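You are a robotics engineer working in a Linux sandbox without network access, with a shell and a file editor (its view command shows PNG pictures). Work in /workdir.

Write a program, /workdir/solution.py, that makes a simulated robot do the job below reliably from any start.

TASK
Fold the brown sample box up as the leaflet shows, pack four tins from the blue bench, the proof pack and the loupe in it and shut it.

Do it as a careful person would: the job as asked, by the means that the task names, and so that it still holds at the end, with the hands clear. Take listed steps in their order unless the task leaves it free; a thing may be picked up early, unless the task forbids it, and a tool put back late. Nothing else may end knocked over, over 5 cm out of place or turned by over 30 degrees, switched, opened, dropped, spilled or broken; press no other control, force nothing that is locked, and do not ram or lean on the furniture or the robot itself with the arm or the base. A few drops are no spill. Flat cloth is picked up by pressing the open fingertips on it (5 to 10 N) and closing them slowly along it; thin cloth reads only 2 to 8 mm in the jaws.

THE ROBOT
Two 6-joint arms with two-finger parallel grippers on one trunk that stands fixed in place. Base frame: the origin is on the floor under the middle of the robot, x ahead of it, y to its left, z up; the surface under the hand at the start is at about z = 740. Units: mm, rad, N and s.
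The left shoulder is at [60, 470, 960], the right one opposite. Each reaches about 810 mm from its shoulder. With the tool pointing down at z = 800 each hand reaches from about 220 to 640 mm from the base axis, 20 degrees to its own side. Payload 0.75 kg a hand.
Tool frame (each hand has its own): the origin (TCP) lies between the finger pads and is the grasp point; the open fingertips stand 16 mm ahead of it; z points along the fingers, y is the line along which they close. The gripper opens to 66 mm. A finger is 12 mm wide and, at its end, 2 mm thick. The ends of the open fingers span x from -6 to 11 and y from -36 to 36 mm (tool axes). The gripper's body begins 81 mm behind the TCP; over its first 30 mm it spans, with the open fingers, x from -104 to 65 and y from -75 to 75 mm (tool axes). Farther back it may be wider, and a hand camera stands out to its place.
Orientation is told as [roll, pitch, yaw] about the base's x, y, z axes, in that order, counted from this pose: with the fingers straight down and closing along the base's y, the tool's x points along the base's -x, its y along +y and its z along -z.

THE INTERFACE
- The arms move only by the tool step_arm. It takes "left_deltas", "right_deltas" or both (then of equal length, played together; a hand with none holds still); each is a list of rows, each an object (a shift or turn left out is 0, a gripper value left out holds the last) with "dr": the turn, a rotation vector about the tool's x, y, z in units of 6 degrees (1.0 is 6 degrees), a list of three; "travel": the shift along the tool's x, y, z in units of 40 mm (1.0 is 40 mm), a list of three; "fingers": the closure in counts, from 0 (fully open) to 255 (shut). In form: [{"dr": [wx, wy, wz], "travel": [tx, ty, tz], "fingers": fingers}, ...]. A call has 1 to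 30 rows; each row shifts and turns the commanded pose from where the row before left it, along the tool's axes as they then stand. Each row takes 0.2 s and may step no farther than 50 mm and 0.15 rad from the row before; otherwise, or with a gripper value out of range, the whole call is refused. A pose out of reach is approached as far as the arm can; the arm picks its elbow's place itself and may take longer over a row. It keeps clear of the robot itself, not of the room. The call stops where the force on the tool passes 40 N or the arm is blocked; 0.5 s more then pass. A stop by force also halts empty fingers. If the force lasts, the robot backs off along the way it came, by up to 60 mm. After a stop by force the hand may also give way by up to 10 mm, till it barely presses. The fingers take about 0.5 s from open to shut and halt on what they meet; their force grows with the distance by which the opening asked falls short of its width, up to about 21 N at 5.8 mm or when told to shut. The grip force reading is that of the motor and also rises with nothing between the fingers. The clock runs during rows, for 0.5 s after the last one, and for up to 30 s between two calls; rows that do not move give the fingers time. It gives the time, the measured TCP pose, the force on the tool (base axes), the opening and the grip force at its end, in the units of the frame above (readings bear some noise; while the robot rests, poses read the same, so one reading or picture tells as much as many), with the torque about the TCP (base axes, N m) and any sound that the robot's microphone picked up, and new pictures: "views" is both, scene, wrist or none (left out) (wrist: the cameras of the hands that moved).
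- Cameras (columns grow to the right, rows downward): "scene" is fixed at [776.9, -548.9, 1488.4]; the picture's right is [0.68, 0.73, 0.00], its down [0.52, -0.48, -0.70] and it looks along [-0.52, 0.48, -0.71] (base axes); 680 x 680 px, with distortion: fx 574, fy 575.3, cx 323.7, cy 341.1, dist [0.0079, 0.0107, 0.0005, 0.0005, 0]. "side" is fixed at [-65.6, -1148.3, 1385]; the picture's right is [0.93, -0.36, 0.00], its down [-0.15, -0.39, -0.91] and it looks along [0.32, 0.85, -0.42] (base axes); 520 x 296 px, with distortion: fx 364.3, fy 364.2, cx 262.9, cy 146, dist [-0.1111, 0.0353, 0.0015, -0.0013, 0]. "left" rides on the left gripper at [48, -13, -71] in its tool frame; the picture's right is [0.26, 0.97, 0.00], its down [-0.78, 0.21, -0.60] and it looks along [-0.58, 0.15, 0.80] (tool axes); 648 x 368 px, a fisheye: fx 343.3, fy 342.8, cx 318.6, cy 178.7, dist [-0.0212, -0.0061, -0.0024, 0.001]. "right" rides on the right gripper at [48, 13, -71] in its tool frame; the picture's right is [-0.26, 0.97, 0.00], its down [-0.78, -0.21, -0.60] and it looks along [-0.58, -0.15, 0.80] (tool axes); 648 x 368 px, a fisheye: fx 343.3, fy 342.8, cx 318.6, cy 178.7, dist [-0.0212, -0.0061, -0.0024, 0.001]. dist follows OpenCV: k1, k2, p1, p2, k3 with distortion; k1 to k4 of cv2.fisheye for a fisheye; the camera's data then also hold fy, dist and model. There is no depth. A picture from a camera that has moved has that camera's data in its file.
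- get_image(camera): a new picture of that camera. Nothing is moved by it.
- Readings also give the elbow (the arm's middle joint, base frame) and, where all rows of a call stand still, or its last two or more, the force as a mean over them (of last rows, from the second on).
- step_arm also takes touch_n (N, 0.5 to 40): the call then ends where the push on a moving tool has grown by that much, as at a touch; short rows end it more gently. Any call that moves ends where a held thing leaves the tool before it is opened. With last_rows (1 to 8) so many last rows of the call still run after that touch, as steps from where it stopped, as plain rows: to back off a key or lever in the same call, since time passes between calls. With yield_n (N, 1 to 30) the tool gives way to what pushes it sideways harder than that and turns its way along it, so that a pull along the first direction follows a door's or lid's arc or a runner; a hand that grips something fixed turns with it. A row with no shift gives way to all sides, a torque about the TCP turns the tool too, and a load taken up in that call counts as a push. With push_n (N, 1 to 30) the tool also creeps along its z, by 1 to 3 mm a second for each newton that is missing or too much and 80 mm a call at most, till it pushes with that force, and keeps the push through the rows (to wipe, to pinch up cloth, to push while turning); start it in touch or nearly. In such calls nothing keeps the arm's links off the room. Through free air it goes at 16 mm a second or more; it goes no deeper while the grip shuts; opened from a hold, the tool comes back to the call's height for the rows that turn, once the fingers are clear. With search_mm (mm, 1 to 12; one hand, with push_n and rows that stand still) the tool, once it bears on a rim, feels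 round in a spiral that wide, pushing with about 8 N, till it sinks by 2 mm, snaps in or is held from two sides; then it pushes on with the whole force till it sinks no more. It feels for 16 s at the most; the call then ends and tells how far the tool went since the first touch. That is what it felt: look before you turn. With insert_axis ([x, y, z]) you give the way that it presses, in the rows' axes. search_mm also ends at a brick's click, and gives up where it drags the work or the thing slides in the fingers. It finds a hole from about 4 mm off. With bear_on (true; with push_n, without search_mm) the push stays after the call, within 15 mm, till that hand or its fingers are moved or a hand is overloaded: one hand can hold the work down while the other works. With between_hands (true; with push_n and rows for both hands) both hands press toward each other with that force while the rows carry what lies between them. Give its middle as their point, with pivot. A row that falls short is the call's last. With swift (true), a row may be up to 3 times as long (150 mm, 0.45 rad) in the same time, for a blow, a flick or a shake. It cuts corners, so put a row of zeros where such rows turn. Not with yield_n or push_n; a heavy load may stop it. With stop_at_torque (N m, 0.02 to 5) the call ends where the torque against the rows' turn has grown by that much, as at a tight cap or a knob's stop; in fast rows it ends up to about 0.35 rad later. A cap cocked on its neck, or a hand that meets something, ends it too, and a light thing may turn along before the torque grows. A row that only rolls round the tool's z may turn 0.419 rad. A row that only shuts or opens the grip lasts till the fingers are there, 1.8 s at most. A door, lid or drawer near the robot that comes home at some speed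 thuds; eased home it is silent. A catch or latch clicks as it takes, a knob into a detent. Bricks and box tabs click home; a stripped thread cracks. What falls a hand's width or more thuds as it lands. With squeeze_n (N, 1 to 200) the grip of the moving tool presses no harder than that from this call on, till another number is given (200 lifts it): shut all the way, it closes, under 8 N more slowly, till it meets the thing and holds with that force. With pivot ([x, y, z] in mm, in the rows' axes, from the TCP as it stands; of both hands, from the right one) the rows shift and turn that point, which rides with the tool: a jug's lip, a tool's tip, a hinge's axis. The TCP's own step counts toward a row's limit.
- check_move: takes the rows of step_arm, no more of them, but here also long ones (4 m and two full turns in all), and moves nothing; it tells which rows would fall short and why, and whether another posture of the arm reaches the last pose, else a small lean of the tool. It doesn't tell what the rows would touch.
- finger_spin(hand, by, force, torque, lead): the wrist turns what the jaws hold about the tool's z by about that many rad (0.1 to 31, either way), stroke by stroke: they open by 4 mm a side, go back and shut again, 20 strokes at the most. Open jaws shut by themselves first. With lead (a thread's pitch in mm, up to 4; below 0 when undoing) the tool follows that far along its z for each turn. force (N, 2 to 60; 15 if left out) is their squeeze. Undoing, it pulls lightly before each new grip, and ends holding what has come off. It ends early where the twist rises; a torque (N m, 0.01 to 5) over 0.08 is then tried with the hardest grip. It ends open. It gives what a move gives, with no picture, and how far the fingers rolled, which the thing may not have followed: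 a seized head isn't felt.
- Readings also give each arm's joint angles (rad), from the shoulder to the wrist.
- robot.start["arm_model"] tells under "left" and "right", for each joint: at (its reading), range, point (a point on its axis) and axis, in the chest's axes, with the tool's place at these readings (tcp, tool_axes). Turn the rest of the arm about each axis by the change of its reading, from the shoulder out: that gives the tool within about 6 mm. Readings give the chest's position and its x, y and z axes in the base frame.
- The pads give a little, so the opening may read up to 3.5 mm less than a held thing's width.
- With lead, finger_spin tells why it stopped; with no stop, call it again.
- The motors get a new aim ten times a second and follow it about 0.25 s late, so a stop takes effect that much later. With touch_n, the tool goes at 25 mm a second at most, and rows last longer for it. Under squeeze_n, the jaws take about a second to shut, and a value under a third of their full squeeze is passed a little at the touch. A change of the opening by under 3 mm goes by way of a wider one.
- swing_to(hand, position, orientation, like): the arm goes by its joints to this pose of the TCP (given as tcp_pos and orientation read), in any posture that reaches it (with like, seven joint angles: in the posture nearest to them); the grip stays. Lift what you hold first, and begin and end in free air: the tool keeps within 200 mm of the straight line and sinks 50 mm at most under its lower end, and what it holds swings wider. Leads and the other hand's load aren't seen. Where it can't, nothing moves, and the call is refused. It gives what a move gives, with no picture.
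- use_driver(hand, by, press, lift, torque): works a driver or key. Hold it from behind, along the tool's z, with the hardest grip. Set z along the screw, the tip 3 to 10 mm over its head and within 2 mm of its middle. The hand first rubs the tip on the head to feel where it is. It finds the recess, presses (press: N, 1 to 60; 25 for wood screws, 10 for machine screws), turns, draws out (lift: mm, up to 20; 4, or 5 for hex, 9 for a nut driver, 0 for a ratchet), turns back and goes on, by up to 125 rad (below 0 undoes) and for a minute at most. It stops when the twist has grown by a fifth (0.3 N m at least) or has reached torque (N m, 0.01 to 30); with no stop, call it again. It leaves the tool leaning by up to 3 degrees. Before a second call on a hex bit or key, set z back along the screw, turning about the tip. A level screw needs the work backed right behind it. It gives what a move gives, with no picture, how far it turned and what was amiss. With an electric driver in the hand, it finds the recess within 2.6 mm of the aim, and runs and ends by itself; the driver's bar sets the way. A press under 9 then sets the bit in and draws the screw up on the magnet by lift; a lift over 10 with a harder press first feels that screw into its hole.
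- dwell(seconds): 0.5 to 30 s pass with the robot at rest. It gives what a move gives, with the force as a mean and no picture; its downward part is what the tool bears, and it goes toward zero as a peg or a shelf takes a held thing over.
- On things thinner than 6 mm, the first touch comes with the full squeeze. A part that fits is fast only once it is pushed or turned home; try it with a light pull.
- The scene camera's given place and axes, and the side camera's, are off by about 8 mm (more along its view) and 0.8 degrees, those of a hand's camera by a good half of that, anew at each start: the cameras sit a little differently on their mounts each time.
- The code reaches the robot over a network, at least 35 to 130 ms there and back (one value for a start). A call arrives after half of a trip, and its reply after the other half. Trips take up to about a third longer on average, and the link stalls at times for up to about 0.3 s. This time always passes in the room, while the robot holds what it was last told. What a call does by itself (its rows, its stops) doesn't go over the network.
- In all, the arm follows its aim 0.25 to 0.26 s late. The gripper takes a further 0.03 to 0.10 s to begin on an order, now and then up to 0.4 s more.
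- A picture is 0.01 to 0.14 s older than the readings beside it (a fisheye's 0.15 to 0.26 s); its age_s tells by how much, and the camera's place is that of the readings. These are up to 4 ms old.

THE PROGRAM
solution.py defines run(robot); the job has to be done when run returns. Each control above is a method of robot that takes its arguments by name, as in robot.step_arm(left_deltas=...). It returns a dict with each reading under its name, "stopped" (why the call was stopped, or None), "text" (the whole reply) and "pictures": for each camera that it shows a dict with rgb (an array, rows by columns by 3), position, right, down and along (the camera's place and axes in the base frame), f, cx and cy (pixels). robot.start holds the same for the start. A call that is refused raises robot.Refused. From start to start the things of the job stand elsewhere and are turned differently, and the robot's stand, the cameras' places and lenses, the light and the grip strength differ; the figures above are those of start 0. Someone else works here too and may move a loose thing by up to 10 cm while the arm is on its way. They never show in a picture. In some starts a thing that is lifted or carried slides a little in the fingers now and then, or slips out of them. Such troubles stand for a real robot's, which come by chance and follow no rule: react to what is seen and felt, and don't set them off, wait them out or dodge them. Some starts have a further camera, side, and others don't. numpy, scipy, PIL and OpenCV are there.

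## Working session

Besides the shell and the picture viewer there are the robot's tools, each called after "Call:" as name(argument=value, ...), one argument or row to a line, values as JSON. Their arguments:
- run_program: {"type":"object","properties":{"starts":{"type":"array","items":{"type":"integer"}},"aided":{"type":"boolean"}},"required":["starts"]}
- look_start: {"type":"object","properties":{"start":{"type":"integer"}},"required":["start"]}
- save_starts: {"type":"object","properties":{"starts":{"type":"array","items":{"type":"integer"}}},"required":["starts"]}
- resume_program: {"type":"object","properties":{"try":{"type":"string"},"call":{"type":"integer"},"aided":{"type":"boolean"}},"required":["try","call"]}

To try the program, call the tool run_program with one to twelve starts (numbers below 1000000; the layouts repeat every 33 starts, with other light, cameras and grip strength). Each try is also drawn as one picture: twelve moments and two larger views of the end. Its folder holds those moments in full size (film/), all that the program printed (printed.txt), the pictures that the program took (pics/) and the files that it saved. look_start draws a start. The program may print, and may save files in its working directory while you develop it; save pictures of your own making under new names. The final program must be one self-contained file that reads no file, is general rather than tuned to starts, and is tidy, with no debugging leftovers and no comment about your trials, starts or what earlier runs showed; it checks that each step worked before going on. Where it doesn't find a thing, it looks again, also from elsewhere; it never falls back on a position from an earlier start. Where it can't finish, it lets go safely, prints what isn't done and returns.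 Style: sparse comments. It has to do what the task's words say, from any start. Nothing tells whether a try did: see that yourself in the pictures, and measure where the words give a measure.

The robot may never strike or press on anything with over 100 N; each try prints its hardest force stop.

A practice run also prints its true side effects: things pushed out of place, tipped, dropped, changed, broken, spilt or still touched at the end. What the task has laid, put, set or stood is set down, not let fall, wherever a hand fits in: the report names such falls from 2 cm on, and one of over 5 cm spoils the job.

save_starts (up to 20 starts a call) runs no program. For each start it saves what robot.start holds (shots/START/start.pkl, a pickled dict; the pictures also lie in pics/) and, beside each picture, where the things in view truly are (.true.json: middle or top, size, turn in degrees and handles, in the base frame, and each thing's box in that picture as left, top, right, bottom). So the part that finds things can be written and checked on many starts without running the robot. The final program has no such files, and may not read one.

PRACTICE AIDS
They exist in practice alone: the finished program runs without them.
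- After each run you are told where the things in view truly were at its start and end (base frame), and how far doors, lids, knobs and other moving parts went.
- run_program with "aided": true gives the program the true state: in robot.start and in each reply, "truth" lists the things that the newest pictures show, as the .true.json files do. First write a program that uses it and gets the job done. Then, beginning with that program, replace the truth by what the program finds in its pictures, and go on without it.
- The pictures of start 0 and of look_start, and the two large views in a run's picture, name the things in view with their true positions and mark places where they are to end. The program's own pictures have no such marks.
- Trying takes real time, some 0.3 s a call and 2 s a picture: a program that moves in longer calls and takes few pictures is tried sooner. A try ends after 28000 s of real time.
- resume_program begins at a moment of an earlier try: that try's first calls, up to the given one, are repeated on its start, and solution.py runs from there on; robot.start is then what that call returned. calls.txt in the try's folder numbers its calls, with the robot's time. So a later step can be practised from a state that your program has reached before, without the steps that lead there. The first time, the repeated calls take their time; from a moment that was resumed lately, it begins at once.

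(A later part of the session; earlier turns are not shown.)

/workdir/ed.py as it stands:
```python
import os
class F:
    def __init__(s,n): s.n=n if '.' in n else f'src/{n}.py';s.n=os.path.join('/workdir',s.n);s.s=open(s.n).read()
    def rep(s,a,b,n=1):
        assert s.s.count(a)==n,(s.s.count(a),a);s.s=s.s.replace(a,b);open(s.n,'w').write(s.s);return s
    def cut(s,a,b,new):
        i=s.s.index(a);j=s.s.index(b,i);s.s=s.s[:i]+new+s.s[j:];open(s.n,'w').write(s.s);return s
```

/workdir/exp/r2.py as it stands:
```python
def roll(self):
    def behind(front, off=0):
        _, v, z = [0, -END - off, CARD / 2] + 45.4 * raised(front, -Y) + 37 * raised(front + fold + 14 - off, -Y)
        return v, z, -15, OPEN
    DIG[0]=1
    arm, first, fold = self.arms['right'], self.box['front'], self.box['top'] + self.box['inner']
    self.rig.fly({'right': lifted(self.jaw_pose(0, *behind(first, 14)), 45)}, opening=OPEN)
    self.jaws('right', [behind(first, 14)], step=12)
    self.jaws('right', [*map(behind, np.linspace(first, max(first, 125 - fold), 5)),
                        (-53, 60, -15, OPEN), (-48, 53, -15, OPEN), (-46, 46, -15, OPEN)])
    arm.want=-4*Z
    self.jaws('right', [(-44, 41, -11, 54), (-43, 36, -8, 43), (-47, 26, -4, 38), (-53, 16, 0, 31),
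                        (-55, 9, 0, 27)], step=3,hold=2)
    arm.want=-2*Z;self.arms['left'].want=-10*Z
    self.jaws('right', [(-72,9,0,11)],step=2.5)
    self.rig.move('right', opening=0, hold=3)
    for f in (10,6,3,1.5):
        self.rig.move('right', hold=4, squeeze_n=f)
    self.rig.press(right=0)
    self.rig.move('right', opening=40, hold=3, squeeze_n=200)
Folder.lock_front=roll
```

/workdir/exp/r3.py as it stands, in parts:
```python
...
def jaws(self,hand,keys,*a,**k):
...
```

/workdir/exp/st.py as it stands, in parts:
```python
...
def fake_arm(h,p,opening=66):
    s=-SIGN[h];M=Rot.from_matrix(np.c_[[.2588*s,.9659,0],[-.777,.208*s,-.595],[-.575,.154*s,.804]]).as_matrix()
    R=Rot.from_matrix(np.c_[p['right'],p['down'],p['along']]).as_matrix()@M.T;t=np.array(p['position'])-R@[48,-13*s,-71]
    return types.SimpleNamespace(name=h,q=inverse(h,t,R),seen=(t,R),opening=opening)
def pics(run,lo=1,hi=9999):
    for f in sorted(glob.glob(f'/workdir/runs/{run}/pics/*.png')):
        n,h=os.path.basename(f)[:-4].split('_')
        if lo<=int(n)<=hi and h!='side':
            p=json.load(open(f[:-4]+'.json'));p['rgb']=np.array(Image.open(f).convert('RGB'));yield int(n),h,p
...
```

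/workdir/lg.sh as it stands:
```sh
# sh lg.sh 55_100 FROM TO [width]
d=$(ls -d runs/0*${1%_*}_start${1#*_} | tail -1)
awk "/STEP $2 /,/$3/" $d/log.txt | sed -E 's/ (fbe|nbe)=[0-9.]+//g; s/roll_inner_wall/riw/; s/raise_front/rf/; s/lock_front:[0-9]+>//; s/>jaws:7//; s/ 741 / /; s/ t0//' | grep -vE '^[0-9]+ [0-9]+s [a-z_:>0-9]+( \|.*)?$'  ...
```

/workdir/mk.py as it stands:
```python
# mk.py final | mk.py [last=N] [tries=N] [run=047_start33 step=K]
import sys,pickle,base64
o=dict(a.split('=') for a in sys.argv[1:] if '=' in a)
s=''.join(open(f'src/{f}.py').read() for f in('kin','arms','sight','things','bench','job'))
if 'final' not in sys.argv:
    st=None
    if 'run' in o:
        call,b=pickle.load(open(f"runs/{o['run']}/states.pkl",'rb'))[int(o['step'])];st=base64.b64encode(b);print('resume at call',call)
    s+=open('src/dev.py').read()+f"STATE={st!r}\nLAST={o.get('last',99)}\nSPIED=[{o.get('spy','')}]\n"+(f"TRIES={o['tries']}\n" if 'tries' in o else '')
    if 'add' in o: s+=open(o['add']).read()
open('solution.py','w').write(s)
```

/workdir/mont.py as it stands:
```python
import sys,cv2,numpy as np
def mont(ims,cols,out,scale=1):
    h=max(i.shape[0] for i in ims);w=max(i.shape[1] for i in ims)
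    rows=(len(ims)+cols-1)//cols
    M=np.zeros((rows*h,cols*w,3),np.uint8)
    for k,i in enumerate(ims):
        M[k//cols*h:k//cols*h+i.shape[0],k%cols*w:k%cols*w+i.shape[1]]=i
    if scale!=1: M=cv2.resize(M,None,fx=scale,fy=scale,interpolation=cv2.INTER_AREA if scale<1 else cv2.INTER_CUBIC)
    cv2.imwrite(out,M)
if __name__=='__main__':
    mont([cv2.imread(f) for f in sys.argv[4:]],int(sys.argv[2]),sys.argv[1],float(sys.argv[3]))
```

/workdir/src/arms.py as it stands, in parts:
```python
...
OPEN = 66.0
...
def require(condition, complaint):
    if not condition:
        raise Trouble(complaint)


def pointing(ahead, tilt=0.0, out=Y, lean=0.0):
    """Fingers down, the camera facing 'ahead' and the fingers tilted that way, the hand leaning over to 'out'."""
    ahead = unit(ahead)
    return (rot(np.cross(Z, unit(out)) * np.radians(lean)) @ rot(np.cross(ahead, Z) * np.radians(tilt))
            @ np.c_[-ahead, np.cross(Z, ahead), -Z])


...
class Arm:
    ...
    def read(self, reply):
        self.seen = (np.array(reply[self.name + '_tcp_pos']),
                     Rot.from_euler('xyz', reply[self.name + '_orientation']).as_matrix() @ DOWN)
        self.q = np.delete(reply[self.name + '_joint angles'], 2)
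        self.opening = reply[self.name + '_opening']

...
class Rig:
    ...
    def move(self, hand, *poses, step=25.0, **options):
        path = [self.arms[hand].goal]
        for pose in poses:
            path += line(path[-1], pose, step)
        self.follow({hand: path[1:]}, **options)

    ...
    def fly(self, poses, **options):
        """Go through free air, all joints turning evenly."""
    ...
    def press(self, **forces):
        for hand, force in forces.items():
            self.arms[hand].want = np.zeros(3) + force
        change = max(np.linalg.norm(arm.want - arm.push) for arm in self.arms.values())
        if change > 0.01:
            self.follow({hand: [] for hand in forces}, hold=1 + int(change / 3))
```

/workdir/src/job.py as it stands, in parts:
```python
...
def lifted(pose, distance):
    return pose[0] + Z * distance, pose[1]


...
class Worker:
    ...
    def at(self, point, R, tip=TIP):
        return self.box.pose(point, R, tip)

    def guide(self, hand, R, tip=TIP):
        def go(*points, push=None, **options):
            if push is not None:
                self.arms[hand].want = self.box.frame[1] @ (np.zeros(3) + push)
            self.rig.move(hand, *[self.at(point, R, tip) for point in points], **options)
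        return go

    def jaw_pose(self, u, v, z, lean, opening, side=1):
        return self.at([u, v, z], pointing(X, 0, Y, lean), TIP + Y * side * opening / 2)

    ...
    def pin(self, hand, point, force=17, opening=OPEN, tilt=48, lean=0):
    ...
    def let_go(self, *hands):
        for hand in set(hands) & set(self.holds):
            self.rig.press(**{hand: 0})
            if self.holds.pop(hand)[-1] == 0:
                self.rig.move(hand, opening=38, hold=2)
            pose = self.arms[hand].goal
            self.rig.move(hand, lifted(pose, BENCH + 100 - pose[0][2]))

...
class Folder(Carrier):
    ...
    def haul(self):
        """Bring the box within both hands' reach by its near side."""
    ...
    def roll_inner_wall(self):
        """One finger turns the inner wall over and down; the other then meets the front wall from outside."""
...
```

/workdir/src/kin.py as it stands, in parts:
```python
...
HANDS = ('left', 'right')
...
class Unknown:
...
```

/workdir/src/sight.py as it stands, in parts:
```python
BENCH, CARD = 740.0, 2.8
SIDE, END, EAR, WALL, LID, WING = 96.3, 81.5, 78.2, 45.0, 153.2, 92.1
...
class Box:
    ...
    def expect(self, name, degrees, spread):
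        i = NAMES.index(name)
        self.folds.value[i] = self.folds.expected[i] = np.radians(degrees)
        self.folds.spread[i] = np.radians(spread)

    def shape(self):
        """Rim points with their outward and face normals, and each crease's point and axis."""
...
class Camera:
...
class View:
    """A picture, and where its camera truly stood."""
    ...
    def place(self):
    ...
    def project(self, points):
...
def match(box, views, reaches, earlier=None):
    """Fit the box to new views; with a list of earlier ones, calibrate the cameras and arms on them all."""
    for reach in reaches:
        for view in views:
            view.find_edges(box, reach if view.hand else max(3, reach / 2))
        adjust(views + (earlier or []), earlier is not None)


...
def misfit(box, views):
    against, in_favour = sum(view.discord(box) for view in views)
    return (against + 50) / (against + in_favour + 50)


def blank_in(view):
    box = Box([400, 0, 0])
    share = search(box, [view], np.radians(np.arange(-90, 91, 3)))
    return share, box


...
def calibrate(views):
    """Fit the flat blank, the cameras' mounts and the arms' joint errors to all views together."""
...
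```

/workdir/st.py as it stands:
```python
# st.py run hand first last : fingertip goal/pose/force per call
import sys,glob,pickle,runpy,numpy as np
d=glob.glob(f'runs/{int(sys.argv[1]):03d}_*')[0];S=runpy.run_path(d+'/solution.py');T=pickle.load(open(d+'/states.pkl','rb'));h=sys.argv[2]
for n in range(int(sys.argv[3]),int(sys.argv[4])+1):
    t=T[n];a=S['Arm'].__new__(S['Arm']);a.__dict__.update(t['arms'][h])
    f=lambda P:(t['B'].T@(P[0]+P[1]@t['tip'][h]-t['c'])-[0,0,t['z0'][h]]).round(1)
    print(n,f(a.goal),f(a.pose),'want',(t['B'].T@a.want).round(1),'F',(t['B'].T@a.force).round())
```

Call:
resume_program(
  try="055_start105",
  call=257,
  aided=true,
)

```text
start 105: the program ran to its end; ended at 638 s after 18 calls; force stops 0; side effects: ink box is still touched; picture: runs/059_start105/film.png
truly, at the start (base frame, mm): brown sample box middle [395.0, 62.0, 741.0], turned -11.0 degrees; tin middle [562.0, 471.0, 749.0], turned 85.0 degrees; brown sample box inside top [395.0, 63.0, 743.0], turned -11.0 degrees; tin middle [488.0, 460.0, 749.0], turned -28.0 degrees; tin middle [361.0, -196.0, 749.0], turned 87.0 degrees; tin middle [554.0, -180.0, 749.0], turned -7.0 degrees; proof pack middle [437.0, -246.0, 749.0], turned 16.0 degrees; loupe middle [391.0, 458.0, 749.0], turned 125.0 degrees; brown sample box left front ear middle [257.0, -19.0, 741.0], turned to -0.0 degrees (shut 90.0, open 0.0); brown sample box inner wall middle [364.0, -91.0, 741.0], turned to 0.0 degrees (shut 90.0, open 0.0); brown sample box wall top middle [369.0, -66.0, 741.0], turned to -0.0 degrees (shut 90.0, open 0.0); brown sample box front wall middle [374.0, -41.0, 741.0], turned to -0.0 degrees (shut 90.0, open 0.0); brown sample box left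 side middle [278.0, 85.0, 741.0], turned to 0.0 degrees (shut 90.0, open 0.0); brown sample box lid middle [435.0, 261.0, 741.0], turned to 0.0 degrees (shut 90.0, open 0.0); brown sample box left lid wing middle [329.0, 285.0, 741.0], turned to 0.0 degrees (shut 90.0, open 0.0); brown sample box lid flap middle [454.0, 353.0, 741.0], turned to 0.0 degrees (shut 90.0, open 0.0)
truly, at the end (base frame, mm): brown sample box middle [369.0, 6.0, 741.0], turned 0.0 degrees; tin middle [362.0, -260.0, 749.0], turned 88.0 degrees; brown sample box inside top [369.0, 8.0, 743.0], turned 0.0 degrees; tin middle [488.0, 460.0, 749.0], turned -28.0 degrees; tin middle [562.0, 471.0, 749.0], turned 85.0 degrees; tin middle [554.0, -180.0, 749.0], turned -7.0 degrees; proof pack middle [437.0, -246.0, 749.0], turned 16.0 degrees; loupe middle [391.0, 458.0, 749.0], turned 125.0 degrees; brown sample box front wall middle [369.0, -75.0, 764.0], turned to 89.6 degrees (shut 90.0, open 0.0); brown sample box inner wall middle [369.0, -68.0, 766.0], turned to 104.1 degrees (shut 90.0, open 0.0); brown sample box wall top middle [369.0, -72.0, 787.0], turned to 74.7 degrees (shut 90.0, open 0.0); brown sample box back wall middle [368.0, 111.0, 742.0], turned to 0.5 degrees (shut 90.0, open 0.0); brown sample box right front ear middle [437.0, -72.0, 764.0], turned to 89.6 degrees (shut 90.0, open 0.0); brown sample box right back ear middle [439.0, 87.0, 764.0], turned to 86.8 degrees (shut 90.0, open 0.0); brown sample box left front ear middle [301.0, -72.0, 764.0], turned to 89.6 degrees (shut 90.0, open 0.0); brown sample box left back ear middle [297.0, 86.0, 764.0], turned to 85.1 degrees (shut 90.0, open 0.0)
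truly, parts that move: brown sample box left front ear turns from 90 (shut) to 0 (open) degrees: -0 at the start, -0 to 108.4 on the way, 89.6 at the end; brown sample box inner wall turns from 90 (shut) to 0 (open) degrees: 0 at the start, 0 to 109.9 on the way, 104.1 at the end; brown sample box wall top turns from 90 (shut) to 0 (open) degrees: -0 at the start, -0 to 97 on the way, 74.7 at the end; brown sample box front wall turns from 90 (shut) to 0 (open) degrees: -0 at the start, -0 to 92.3 on the way, 89.6 at the end; brown sample box left side turns from 90 (shut) to 0 (open) degrees: 0 at the start, 0 to 68.4 on the way, 68.4 at the end; brown sample box lid turns from 90 (shut) to 0 (open) degrees: 0 at the start, -0.5 to 0 on the way, -0.5 at the end; brown sample box left lid wing turns from 90 (shut) to 0 (open) degrees: 0 at the start, 0 to 0 on the way, 0 at the end; brown sample box lid flap turns from 90 (shut) to 0 (open) degrees: 0 at the start, 0 to 0 on the way, 0 at the end
END OK 638 s
```

```bash
cd /workdir && sh lg.sh 59_105 9 XXX 200 | tail -12; cat exp/st.py
```

```text
258 609s  R(-0,-166,101) e(-0.1,-0.3,-0.9) F(-8,-7,2) w65.6 | box 368 4 y0 front=35.8 fs=67.0 ns=68.4 top=46.3
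259 610s jaws:7 R(-0,-166,56) e(1.1,-0.0,-0.3) F(2,1,5) w65.6 | box 368 4 y0 ffe=58.4 front=35.8 nfe=59.7 top=46.3
260 616s jaws:7 R(-0,-78,37) e(4.4,-2.4,7.0) F(-13,-18,18) w64.6 | box 369 4 y0 ffe=110.2 front=92.3 inner=16.1 nfe=108.4 top=64.3
261 621s jaws:7 R(-0,-68,9) e(-1.6,-1.4,-5.8) F(0,-1,-0) w25.8 STOP stopped in row 17 (right hand): the held thing left the tool; the comm | box 369 4 y0 ffe=89.6 front=89.1 inner=60.0 nfe=89.6 top=97
265 626s jaws:7 L(-1,62,7) e(4.6,-1.8,0.5) F(-2,1,-0) w37.7 R(-0,-77,9) e(-2.0,3.2,-3.5) F(2,4,0) w13.6 STOP stopped in row 4 (right hand): the held thing left the tool; the comma | box 369 8 y0 ffe=8
269 630s  R(-0,-77,9) e(-2.2,1.4,-3.5) F(7,11,-2) w8.2 | box 369 7 742 y0 ffe=89.6 front=90.0 inner=109.9 nfe=89.6 top=70.3
270 632s  | box 369 7 742 y0 ffe=89.6 front=90.0 inner=109.8 nfe=89.6 top=70.3
271 633s  | box 369 7 742 y0 ffe=89.6 front=90.0 inner=109.8 nfe=89.6 top=70.3
272 634s  | box 369 7 742 y0 ffe=89.6 front=89.9 inner=109.5 nfe=89.6 top=70.6
273 636s  | box 369 7 742 y0 ffe=89.6 front=89.9 inner=109.2 nfe=89.6 top=70.9
274 637s  R(-0,-77,9) e(-2.2,1.4,-2.0) F(0,1,-3) w9.2 | box 369 7 742 y0 t1 ffe=89.6 front=89.9 inner=109.1 nfe=89.6 top=71.0
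275 638s  R(-0,-77,9) e(-0.6,0.1,-1.6) F(10,12,-6) w40.1 | box 369 6 y0 ffe=89.6 front=89.6 inner=104.1 nfe=89.6 top=74.7
import pickle,zlib,io,sys
sys.path.insert(0,'/workdir')
src=''.join(open(f'/workdir/src/{f}.py').read() for f in('kin','arms','sight','things','bench','job'))
exec(compile(src,'prog','exec'))
class U(pickle.Unpickler):
    def persistent_load(s,n): return globals()[n]
def undump(b): return U(io.BytesIO(zlib.decompress(b))).load()
def state(run,step): return undump(pickle.load(open(f'/workdir/runs/{run}/states.pkl','rb'))[step][1])[2]
def draw(bench,box,things):
    im=np.zeros(MAP.shape[:2]+(3,),np.uint8);im[bench.inland>0]=(200,120,60);h=bench.height
    im[h>0]=np.c_[0*h[h>0],0*h[h>0]+40,np.clip(90+h[h>0]*1.5,0,255)];im[card_height(box)>0]=(90,150,190)
    for t in things: im[t.covers(MAP)]=255
    return np.ascontiguousarray(im.transpose(1,0,2)[::-1,::-1])
import glob,json,os,types
from PIL import Image
from mont import mont
np.set_printoptions(suppress=True,linewidth=190)
def fake_arm(h,p,opening=66):
    s=-SIGN[h];M=Rot.from_matrix(np.c_[[.2588*s,.9659,0],[-.777,.208*s,-.595],[-.575,.154*s,.804]]).as_matrix()
    R=Rot.from_matrix(np.c_[p['right'],p['down'],p['along']]).as_matrix()@M.T;t=np.array(p['position'])-R@[48,-13*s,-71]
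    return types.SimpleNamespace(name=h,q=inverse(h,t,R),seen=(t,R),opening=opening)
def pics(run,lo=1,hi=9999):
    for f in sorted(glob.glob(f'/workdir/runs/{run}/pics/*.png')):
        n,h=os.path.basename(f)[:-4].split('_')
        if lo<=int(n)<=hi and h!='side':
            p=json.load(open(f[:-4]+'.json'));p['rgb']=np.array(Image.open(f).convert('RGB'));yield int(n),h,p
def survey_views(run):
    cache=f'/workdir/runs/{run}/survey.pkl';P=[]
    for n,h,p in pics(run):
        P.append((h,p))
        if run[:3]!='046' and h=='scene' and len(P)>5: break
    if os.path.exists(f'/workdir/runs/{run}/states.pkl'):
        d=state(run,1);cams,box,things=d['cameras'],d['box'],d['things']
    elif os.path.exists(cache): cams,box,things=pickle.load(open(cache,'rb'))
    else:
        cams={h:Camera(Unknown([.02,.008,.008,.025,.03,.03])) for h in HANDS}|{'scene':Camera()}
        V=[View(cams[h],p,fake_arm(h,p) if h in HANDS else None) for h,p in P];box=calibrate(V)
        things=find_things(V,WHOLE_BENCH)[:6];pickle.dump((cams,box,things),open(cache,'wb'))
    return [View(cams[h],p,fake_arm(h,p) if h in HANDS else None) for h,p in P],box,things
```

```bash
cd /workdir && python3 - <<'E'
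from ed import F
r=F('exp/r2.py')
r.cut("    for f in (10,6","Folder.lock","""    self.rig.move('right', opening=16, hold=2)
    self.rig.press(right=0)
    self.rig.move('right', self.at([0,-78,25],pointing(X)),step=8,hold=1)
    self.rig.move('right', opening=0, hold=5,squeeze_n=14)
    for f in (8,14,20):
        arm.want=-f*Z
        self.rig.move('right', hold=4)
    self.rig.press(right=0)
    self.rig.move('right', opening=40, hold=3, squeeze_n=200)
""")
E
python3 mk.py run=055_start105 step=9 last=10 tries=1 spy=9 add=exp/r2.py
```

```text
resume at call 257
```

Call:
resume_program(
  try="055_start105",
  call=257,
  aided=true,
)

```text
start 105: the program ran to its end; ended at 642 s after 18 calls; force stops 0; side effects: ink box is still touched; picture: runs/060_start105/film.png
truly, at the start (base frame, mm): brown sample box middle [395.0, 62.0, 741.0], turned -11.0 degrees; tin middle [562.0, 471.0, 749.0], turned 85.0 degrees; brown sample box inside top [395.0, 63.0, 743.0], turned -11.0 degrees; tin middle [488.0, 460.0, 749.0], turned -28.0 degrees; tin middle [361.0, -196.0, 749.0], turned 87.0 degrees; tin middle [554.0, -180.0, 749.0], turned -7.0 degrees; proof pack middle [437.0, -246.0, 749.0], turned 16.0 degrees; loupe middle [391.0, 458.0, 749.0], turned 125.0 degrees; brown sample box left front ear middle [257.0, -19.0, 741.0], turned to -0.0 degrees (shut 90.0, open 0.0); brown sample box inner wall middle [364.0, -91.0, 741.0], turned to 0.0 degrees (shut 90.0, open 0.0); brown sample box wall top middle [369.0, -66.0, 741.0], turned to -0.0 degrees (shut 90.0, open 0.0); brown sample box front wall middle [374.0, -41.0, 741.0], turned to -0.0 degrees (shut 90.0, open 0.0); brown sample box left side middle [278.0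, 85.0, 741.0], turned to 0.0 degrees (shut 90.0, open 0.0); brown sample box lid middle [435.0, 261.0, 741.0], turned to 0.0 degrees (shut 90.0, open 0.0); brown sample box left lid wing middle [329.0, 285.0, 741.0], turned to 0.0 degrees (shut 90.0, open 0.0); brown sample box lid flap middle [454.0, 353.0, 741.0], turned to 0.0 degrees (shut 90.0, open 0.0)
truly, at the end (base frame, mm): brown sample box middle [368.0, 5.0, 741.0], turned -1.0 degrees; tin middle [362.0, -260.0, 749.0], turned 88.0 degrees; brown sample box inside top [368.0, 7.0, 743.0], turned -1.0 degrees; tin middle [488.0, 460.0, 749.0], turned -28.0 degrees; tin middle [562.0, 471.0, 749.0], turned 85.0 degrees; tin middle [554.0, -180.0, 749.0], turned -7.0 degrees; proof pack middle [437.0, -246.0, 749.0], turned 16.0 degrees; loupe middle [391.0, 458.0, 749.0], turned 125.0 degrees; brown sample box wall top middle [367.0, -74.0, 787.0], turned to 75.0 degrees (shut 90.0, open 0.0); brown sample box inner wall middle [367.0, -70.0, 766.0], turned to 103.8 degrees (shut 90.0, open 0.0); brown sample box front wall middle [367.0, -77.0, 764.0], turned to 89.6 degrees (shut 90.0, open 0.0); brown sample box back wall middle [369.0, 109.0, 742.0], turned to 0.6 degrees (shut 90.0, open 0.0); brown sample box right front ear middle [435.0, -74.0, 764.0], turned to 89.6 degrees (shut 90.0, open 0.0); brown sample box right back ear middle [440.0, 84.0, 764.0], turned to 86.8 degrees (shut 90.0, open 0.0); brown sample box left front ear middle [299.0, -73.0, 764.0], turned to 89.6 degrees (shut 90.0, open 0.0); brown sample box left back ear middle [298.0, 86.0, 764.0], turned to 85.1 degrees (shut 90.0, open 0.0)
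truly, parts that move: brown sample box left front ear turns from 90 (shut) to 0 (open) degrees: -0 at the start, -0 to 108.5 on the way, 89.6 at the end; brown sample box inner wall turns from 90 (shut) to 0 (open) degrees: 0 at the start, 0 to 110.1 on the way, 103.8 at the end; brown sample box wall top turns from 90 (shut) to 0 (open) degrees: -0 at the start, -0 to 96.6 on the way, 75 at the end; brown sample box front wall turns from 90 (shut) to 0 (open) degrees: -0 at the start, -0 to 92.3 on the way, 89.6 at the end; brown sample box left side turns from 90 (shut) to 0 (open) degrees: 0 at the start, 0 to 68.4 on the way, 68.4 at the end; brown sample box lid turns from 90 (shut) to 0 (open) degrees: 0 at the start, -0.5 to 0 on the way, -0.5 at the end; brown sample box left lid wing turns from 90 (shut) to 0 (open) degrees: 0 at the start, 0 to 0 on the way, 0 at the end; brown sample box lid flap turns from 90 (shut) to 0 (open) degrees: 0 at the start, 0 to 0 on the way, 0 at the end
END OK 642 s
```

```bash
cd /workdir && sh lg.sh 60_105 9 XXX 200 | tail -12; cat > exp/s1.py <<'E'
exec(open('exp/st.py').read())
ims=[]
for run in ('055_start106','055_start105','055_start102','051_start60'):
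    P=[(n,h,p) for n,h,p in pics(run,1,27)]
    sc=[p for n,h,p in P if h=='scene']
    cam=Camera();a,b=View(cam,sc[0]),View(cam,sc[1])
    share,box=blank_in(a);match(box,[a],(20,12,6,4));f=box.place.value.copy();ma=misfit(box,[a])
    match(box,[b],(20,12,6,4));print(run,cam.card,share,f,box.place.value-f,ma,misfit(box,[b]),len(a.misses),len(b.misses))
    for v in (a,b):
        im=v.picture['rgb'][...,::-1].copy()
        if v is b: im=np.dstack([(v.kind*100+128).astype(np.uint8)]*3)
        for q in v.edges[3]: cv2.circle(im,tuple(q.astype(int)),1,(0,0,255))
        ims.append(im[200:600,40:540])
mont(ims,4,'view/a.png',.65)
E
python3 - < exp/s1.py
```

```text
261 620s jaws:7 R(-0,-68,9) e(2.0,-0.5,-1.1) F(3,5,0) w37.7 STOP stopped in row 17 (right hand): the held thing left the tool; the comm | box 369 5 y1 ffe=89.5 front=88.2 inner=52.9 nfe=89.5 top=94.8
265 626s jaws:7 L(-1,62,7) e(4.3,-1.4,0.1) F(-4,2,16) w37.7 R(-0,-77,9) e(-1.1,3.7,-2.5) F(11,18,-8) w12.6 | box 369 7 742 y0 ffe=89.6 front=89.4 inner=104.5 nfe=89.6 top=70.2
266 627s  R(-0,-77,9) e(-1.1,1.7,-3.2) F(10,15,-8) w8.5 | box 369 7 742 y0 ffe=89.6 front=90.0 inner=110.1 nfe=89.6 top=70.0
267 629s  R(-0,-77,9) e(-1.0,1.9,-3.2) F(2,3,0) w16.3 | box 369 7 y0 ffe=89.6 front=89.5 inner=105.4 nfe=89.6 top=70.1
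268 630s  R(-0,-77,9) e(-0.6,1.6,-2.2) F(8,12,-8) w16.7 | box 369 7 y0 ffe=89.6 front=89.5 inner=105.4 nfe=89.6 top=70.1
269 632s  R(-0,-78,25) e(-0.2,0.4,-2.1) F(6,8,-8) w16.7 | box 369 7 y0 ffe=89.6 front=89.5 inner=105.4 nfe=89.6 top=70.1
270 634s  R(-0,-78,25) e(-1.7,1.3,-0.5) F(5,8,-0) w8.5 | box 369 6 742 y0 ffe=89.6 front=90.0 inner=110.0 nfe=89.6 top=70.1
271 635s  R(-0,-78,25) e(-1.8,1.1,-0.5) F(3,5,-0) w8.5 | box 369 6 742 y0 ffe=89.6 front=90.0 inner=109.9 nfe=89.6 top=70.2
272 637s  R(-0,-78,25) e(-1.8,0.8,-0.8) F(6,10,6) w8.5 | box 368 6 y0 ffe=89.6 front=89.9 inner=109.7 nfe=89.6 top=70.4
273 638s  R(-0,-78,25) e(-1.8,0.5,-1.3) F(0,2,10) w8.8 | box 368 6 y0 ffe=89.6 front=89.8 inner=106.3 nfe=89.6 top=74.0
274 640s  R(-0,-78,25) e(-2.7,0.1,-1.4) F(2,4,-2) w8.8 | box 368 5 742 y-1 ffe=89.6 front=89.8 inner=106.0 nfe=89.6 top=74.2
275 642s  R(-0,-78,25) e(-3.1,-0.7,-1.1) F(-3,-4,-0) w39.8 | box 368 5 y-1 ffe=89.6 front=89.6 inner=103.8 nfe=89.6 top=75.0Traceback (most recent call last):
  File "<stdin>", line 6, in <module>
IndexError: list index out of range
```

View /workdir/view/a.png

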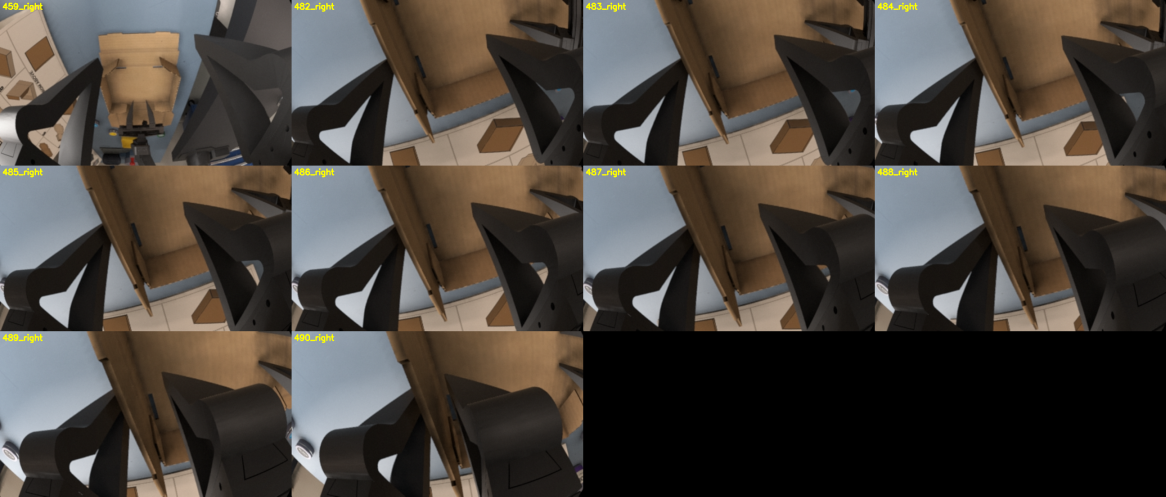

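```bash
cd /workdir
python3 - <<'E'
from ed import F
j=F('job')
j.cut("""        if self.box['front'] > 80:
            return
        self.haul()
        self.let_go('right')
        arm, first, fold""","    def seat_tabs","""        arm, first, fold = self.arms['right'], self.box['front'], self.box['top'] + self.box['inner']
        self.pin('left', (0, 68, CARD), opening=40)
        self.rig.heard = ''
        self.rig.fly({'right': lifted(self.jaw_pose(0, *behind(first, 14)), 45)}, opening=OPEN)
        self.jaws('right', [behind(first, 14)], step=12)
        self.jaws('right', [*map(behind, np.linspace(first, max(first, 125 - fold), 5)),
                            (-53, 60, -15, OPEN), (-48, 53, -15, OPEN), (-46, 46, -15, OPEN)])
        keys = [(-44, 41, -11, 54), (-43, 36, -8, 43), (-47, 26, -4, 38), (-53, 16, 0, 31), (-55, 9, 0, 27)]
        for push in (4, 7, 10):
            arm.want = -push * Z
            self.jaws('right', keys, step=3, hold=2)
            arm.want, self.arms['left'].want, keys = -2 * Z, -10 * Z, keys[-1:]
            self.jaws('right', [(-72, 9, 0, 11)], step=2.5)
            self.rig.move('right', opening=0, hold=3)
            if arm.opening < 11:
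                break
        require(2 * CARD < arm.opening < 11, 'it does not close on the ears')
        self.rig.move('right', opening=16, hold=2)
        self.rig.press(right=0)
        for name in ('front', 'top', 'inner', 'near side', 'far side', 'near front ear', 'far front ear'):
            self.box.expect(name, 90, 2)

""")
j.rep("""        self.roll_inner_wall()
        for u in""","""        self.haul()
        self.let_go('right')
        if self.box['front'] > 80:
            self.rig.fly({'right': self.at([0, -EAR, 80], pointing(X))}, opening=50)
        else:
            self.roll_inner_wall()
        # Pinched and pushed down, the inner wall takes its tabs off the slots' edges.
        go = self.guide('right', pointing(X))
        go([0, -EAR, 25], step=8, hold=1)
        go(opening=0, hold=5, squeeze_n=14)
        go(push=-24 * Z, hold=13)
        self.rig.press(right=0)
        go(opening=38, hold=2, squeeze_n=200)
        go([0, -EAR, 85], step=15)
        for u in""")
j.rep("min(OPEN, arm.opening + 14), hold=2)","min(OPEN, arm.opening + 14), hold=2, squeeze_n=200)")
j.rep("""        if self.box['top'] > 25:
            return""","""        if self.box['top'] > 38:
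            return""")
j.rep("first = max(self.box['front'] - 4, 10)","first = max(self.box['front'] - 14, 10)")
E
sed -i 's/pics(run,1,27)/pics(run,1,32)/' exp/s1.py; python3 - < exp/s1.py
```

```text
055_start106 [  0.46563175   0.04609692 169.47588   ] 0.6661968231201172 [443.29539241 -52.43266702   0.28249023] [-3.45838192 -0.83256682 -0.01028387] 0.0672971989814478 0.08732842649691665 200 165
055_start105 [  0.3977356    0.02098821 176.44164   ] 0.5915124416351318 [388.28308446  79.15795183  -0.19566533] [0.01220575 0.09516951 0.00019986] 0.06255801002413217 0.05209125475285171 226 218
055_start102 [  0.51404613   0.0412251  171.75075   ] 0.8318799734115601 [404.35363215 -98.8297368   -0.12777307] [-0.01982176  0.00855716 -0.00012517] 0.04190931780366056 0.04049130842094306 307 310
051_start60 [  0.4084799    0.04695278 210.31323   ] 0.9937518835067749 [398.25018698  75.93143493  -0.03820762] [ 2.22004582  0.59207114 -0.00136302] 0.1254864960490624 0.1261208117036338 165 176
```

View /workdir/view/a.png

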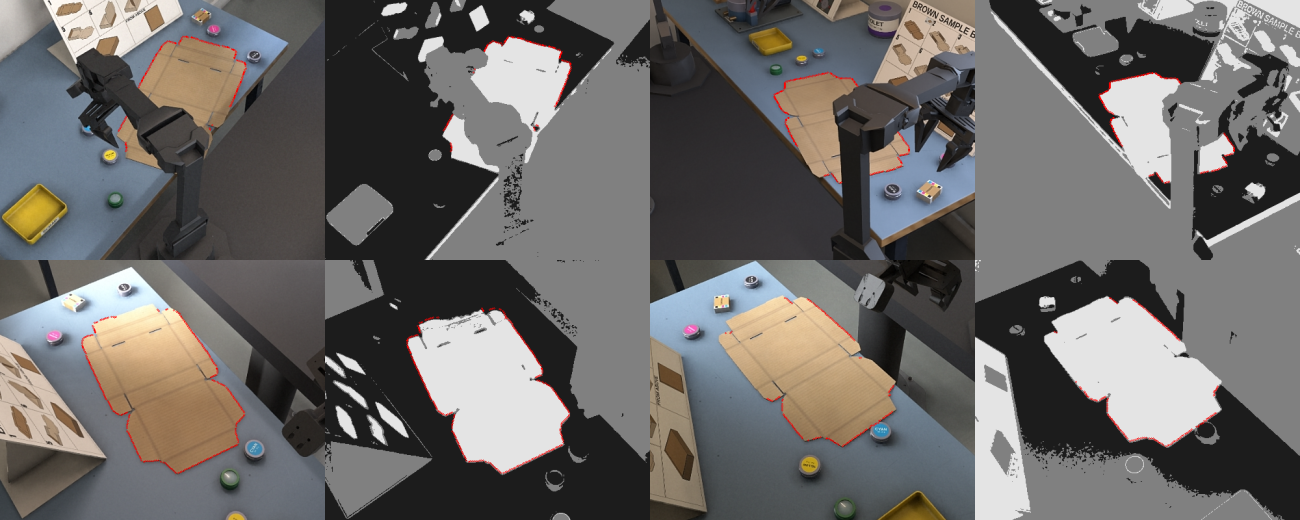

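```bash
cd /workdir && cat > exp/s2.py <<'E'
exec(open('exp/st.py').read())
def first_views(run):
    P=[]
    for n,h,p in pics(run,1,40):
        P.append((h,p))
        if len(P)>20 and sum(h=='scene' for h,_ in P)>=2 and sum(h!='scene' for h,_ in P)>=24: break
    cams={h:Camera(Unknown([.02,.008,.008,.025,.03,.03])) for h in HANDS}|{'scene':Camera()}
    return [View(cams[h],p,fake_arm(h,p) if h in HANDS else None) for h,p in P],cams
def show(v,box):
    im=v.picture['rgb'][...,::-1].copy();k=np.dstack([(v.kind*100+128).astype(np.uint8)]*3)
    for q in v.project(box.shape()[0]): cv2.circle(im,tuple(q.astype(int)),1,(0,255,0))
    for q in v.edges[3]: cv2.circle(k,tuple(q.astype(int)),1,(0,0,255))
    return [cv2.resize(i,(648,368)) for i in (im,k)]
E
cat exp/s2.py - > /tmp/a.py <<'E'
ims=[]
for run in ('055_start105','055_start102','051_start60'):
    V,cams=first_views(run);c0={k:c.card for k,c in cams.items()}
    box=calibrate(V);print(run,box.place.value.round(2),'%.3f'%misfit(box,V),[(k,c0[k].round(2),c.card.round(2)) for k,c in cams.items()])
    print(' '.join('%s%.2f/%d'%((v.hand or 's')[0][0],misfit(box,[v]),len(v.misses)) for v in V))
    for h in HANDS: print(np.degrees(cams[h].joints.value).round(1),cams[h].mount.value[:3].round(1))
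    for h in HANDS: ims+=show([v for v in V if v.camera is cams[h]][1],box)
mont(ims,4,'view/a.png',.5)
E
python3 - < /tmp/a.py
```

```text
055_start105 [ 307.76 -174.56   -0.38] 0.457 [('left', array([  0.4 ,   0.02, 189.27], dtype=float32), array([  0.38,   0.02, 202.55], dtype=float32)), ('right', array([  0.33,   0.02, 240.12], dtype=float32), array([  0.34,   0.02, 221.02], dtype=float32)), ('scene', array([  0.4 ,   0.02, 176.44], dtype=float32), array([  0.38,   0.02, 183.91], dtype=float32))]
l0.47/15 r0.45/3 s0.49/28 l0.56/3 l0.39/28 l0.47/5 l0.53/1 l0.44/31 l0.50/3 l0.53/2 l0.52/3 l0.54/0 l0.54/0 r0.46/23 r0.45/20 r0.52/18 r0.38/14 r0.39/13 r0.41/17 r0.37/10 r0.31/76 r0.60/0 r0.42/26 l0.53/1 r0.41/30 s0.46/27
[ 0.  -0.1  0.1 -0.7  1.8  0.8] [2.  0.9 0.4]
[-2.1  0.6  0.5 -2.8  3.6  1.7] [-0.5 -6.3 -1.9]
055_start102 [477.74  36.36   0.83] 0.409 [('left', array([  0.34,   0.05, 243.02], dtype=float32), array([  0.45,   0.05, 212.15], dtype=float32)), ('right', array([  0.44,   0.04, 221.09], dtype=float32), array([  0.54,   0.03, 172.19], dtype=float32)), ('scene', array([  0.51,   0.04, 171.75], dtype=float32), array([  0.57,   0.04, 155.29], dtype=float32))]
l0.46/4 r0.44/1 s0.44/37 l0.42/7 l0.41/15 l0.42/30 l0.35/10 l0.40/16 l0.34/17 l0.49/6 l0.37/24 l0.41/9 l0.42/1 r0.49/16 r0.42/25 r0.47/10 r0.44/25 r0.42/19 r0.39/52 r0.35/80 r0.37/106 r0.53/1 r0.41/0 l0.42/10 r0.36/107 s0.44/37
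[-1.1 -0.1 -0.1  1.1 -1.5  0.2] [ 1.  -3.9 -3.7]
[ 4.9 -0.7 -0.2 -0.3  1.2 -1.6] [  0.9  -2.3 -17.6]
051_start60 [557.04 -33.03   1.32] 0.428 [('left', array([  0.25,   0.06, 252.98], dtype=float32), array([  0.24,   0.07, 253.87], dtype=float32)), ('right', array([  0.19,   0.08, 252.38], dtype=float32), array([  0.27,   0.05, 254.19], dtype=float32)), ('scene', array([  0.41,   0.05, 210.31], dtype=float32), array([  0.4 ,   0.04, 216.55], dtype=float32))]
l0.48/0 r0.56/0 s0.44/53 l0.42/10 l0.38/18 l0.45/3 l0.43/9 l0.41/3 l0.40/24 l0.41/21 l0.43/27 l0.49/0 l0.42/0 r0.52/4 r0.41/2 r0.43/2 r0.43/7 r0.46/12 r0.43/18 r0.39/17 r0.42/19 r0.43/5 r0.47/1 l0.44/29 r0.43/19 s0.44/53
[-0.1 -0.1 -0.1 -1.3  0.  -0.8] [-2.6  2.  -5.4]
[ 0.1 -0.2 -0.1  0.1  0.1 -2.5] [-2.  -0.3 -5. ]
```

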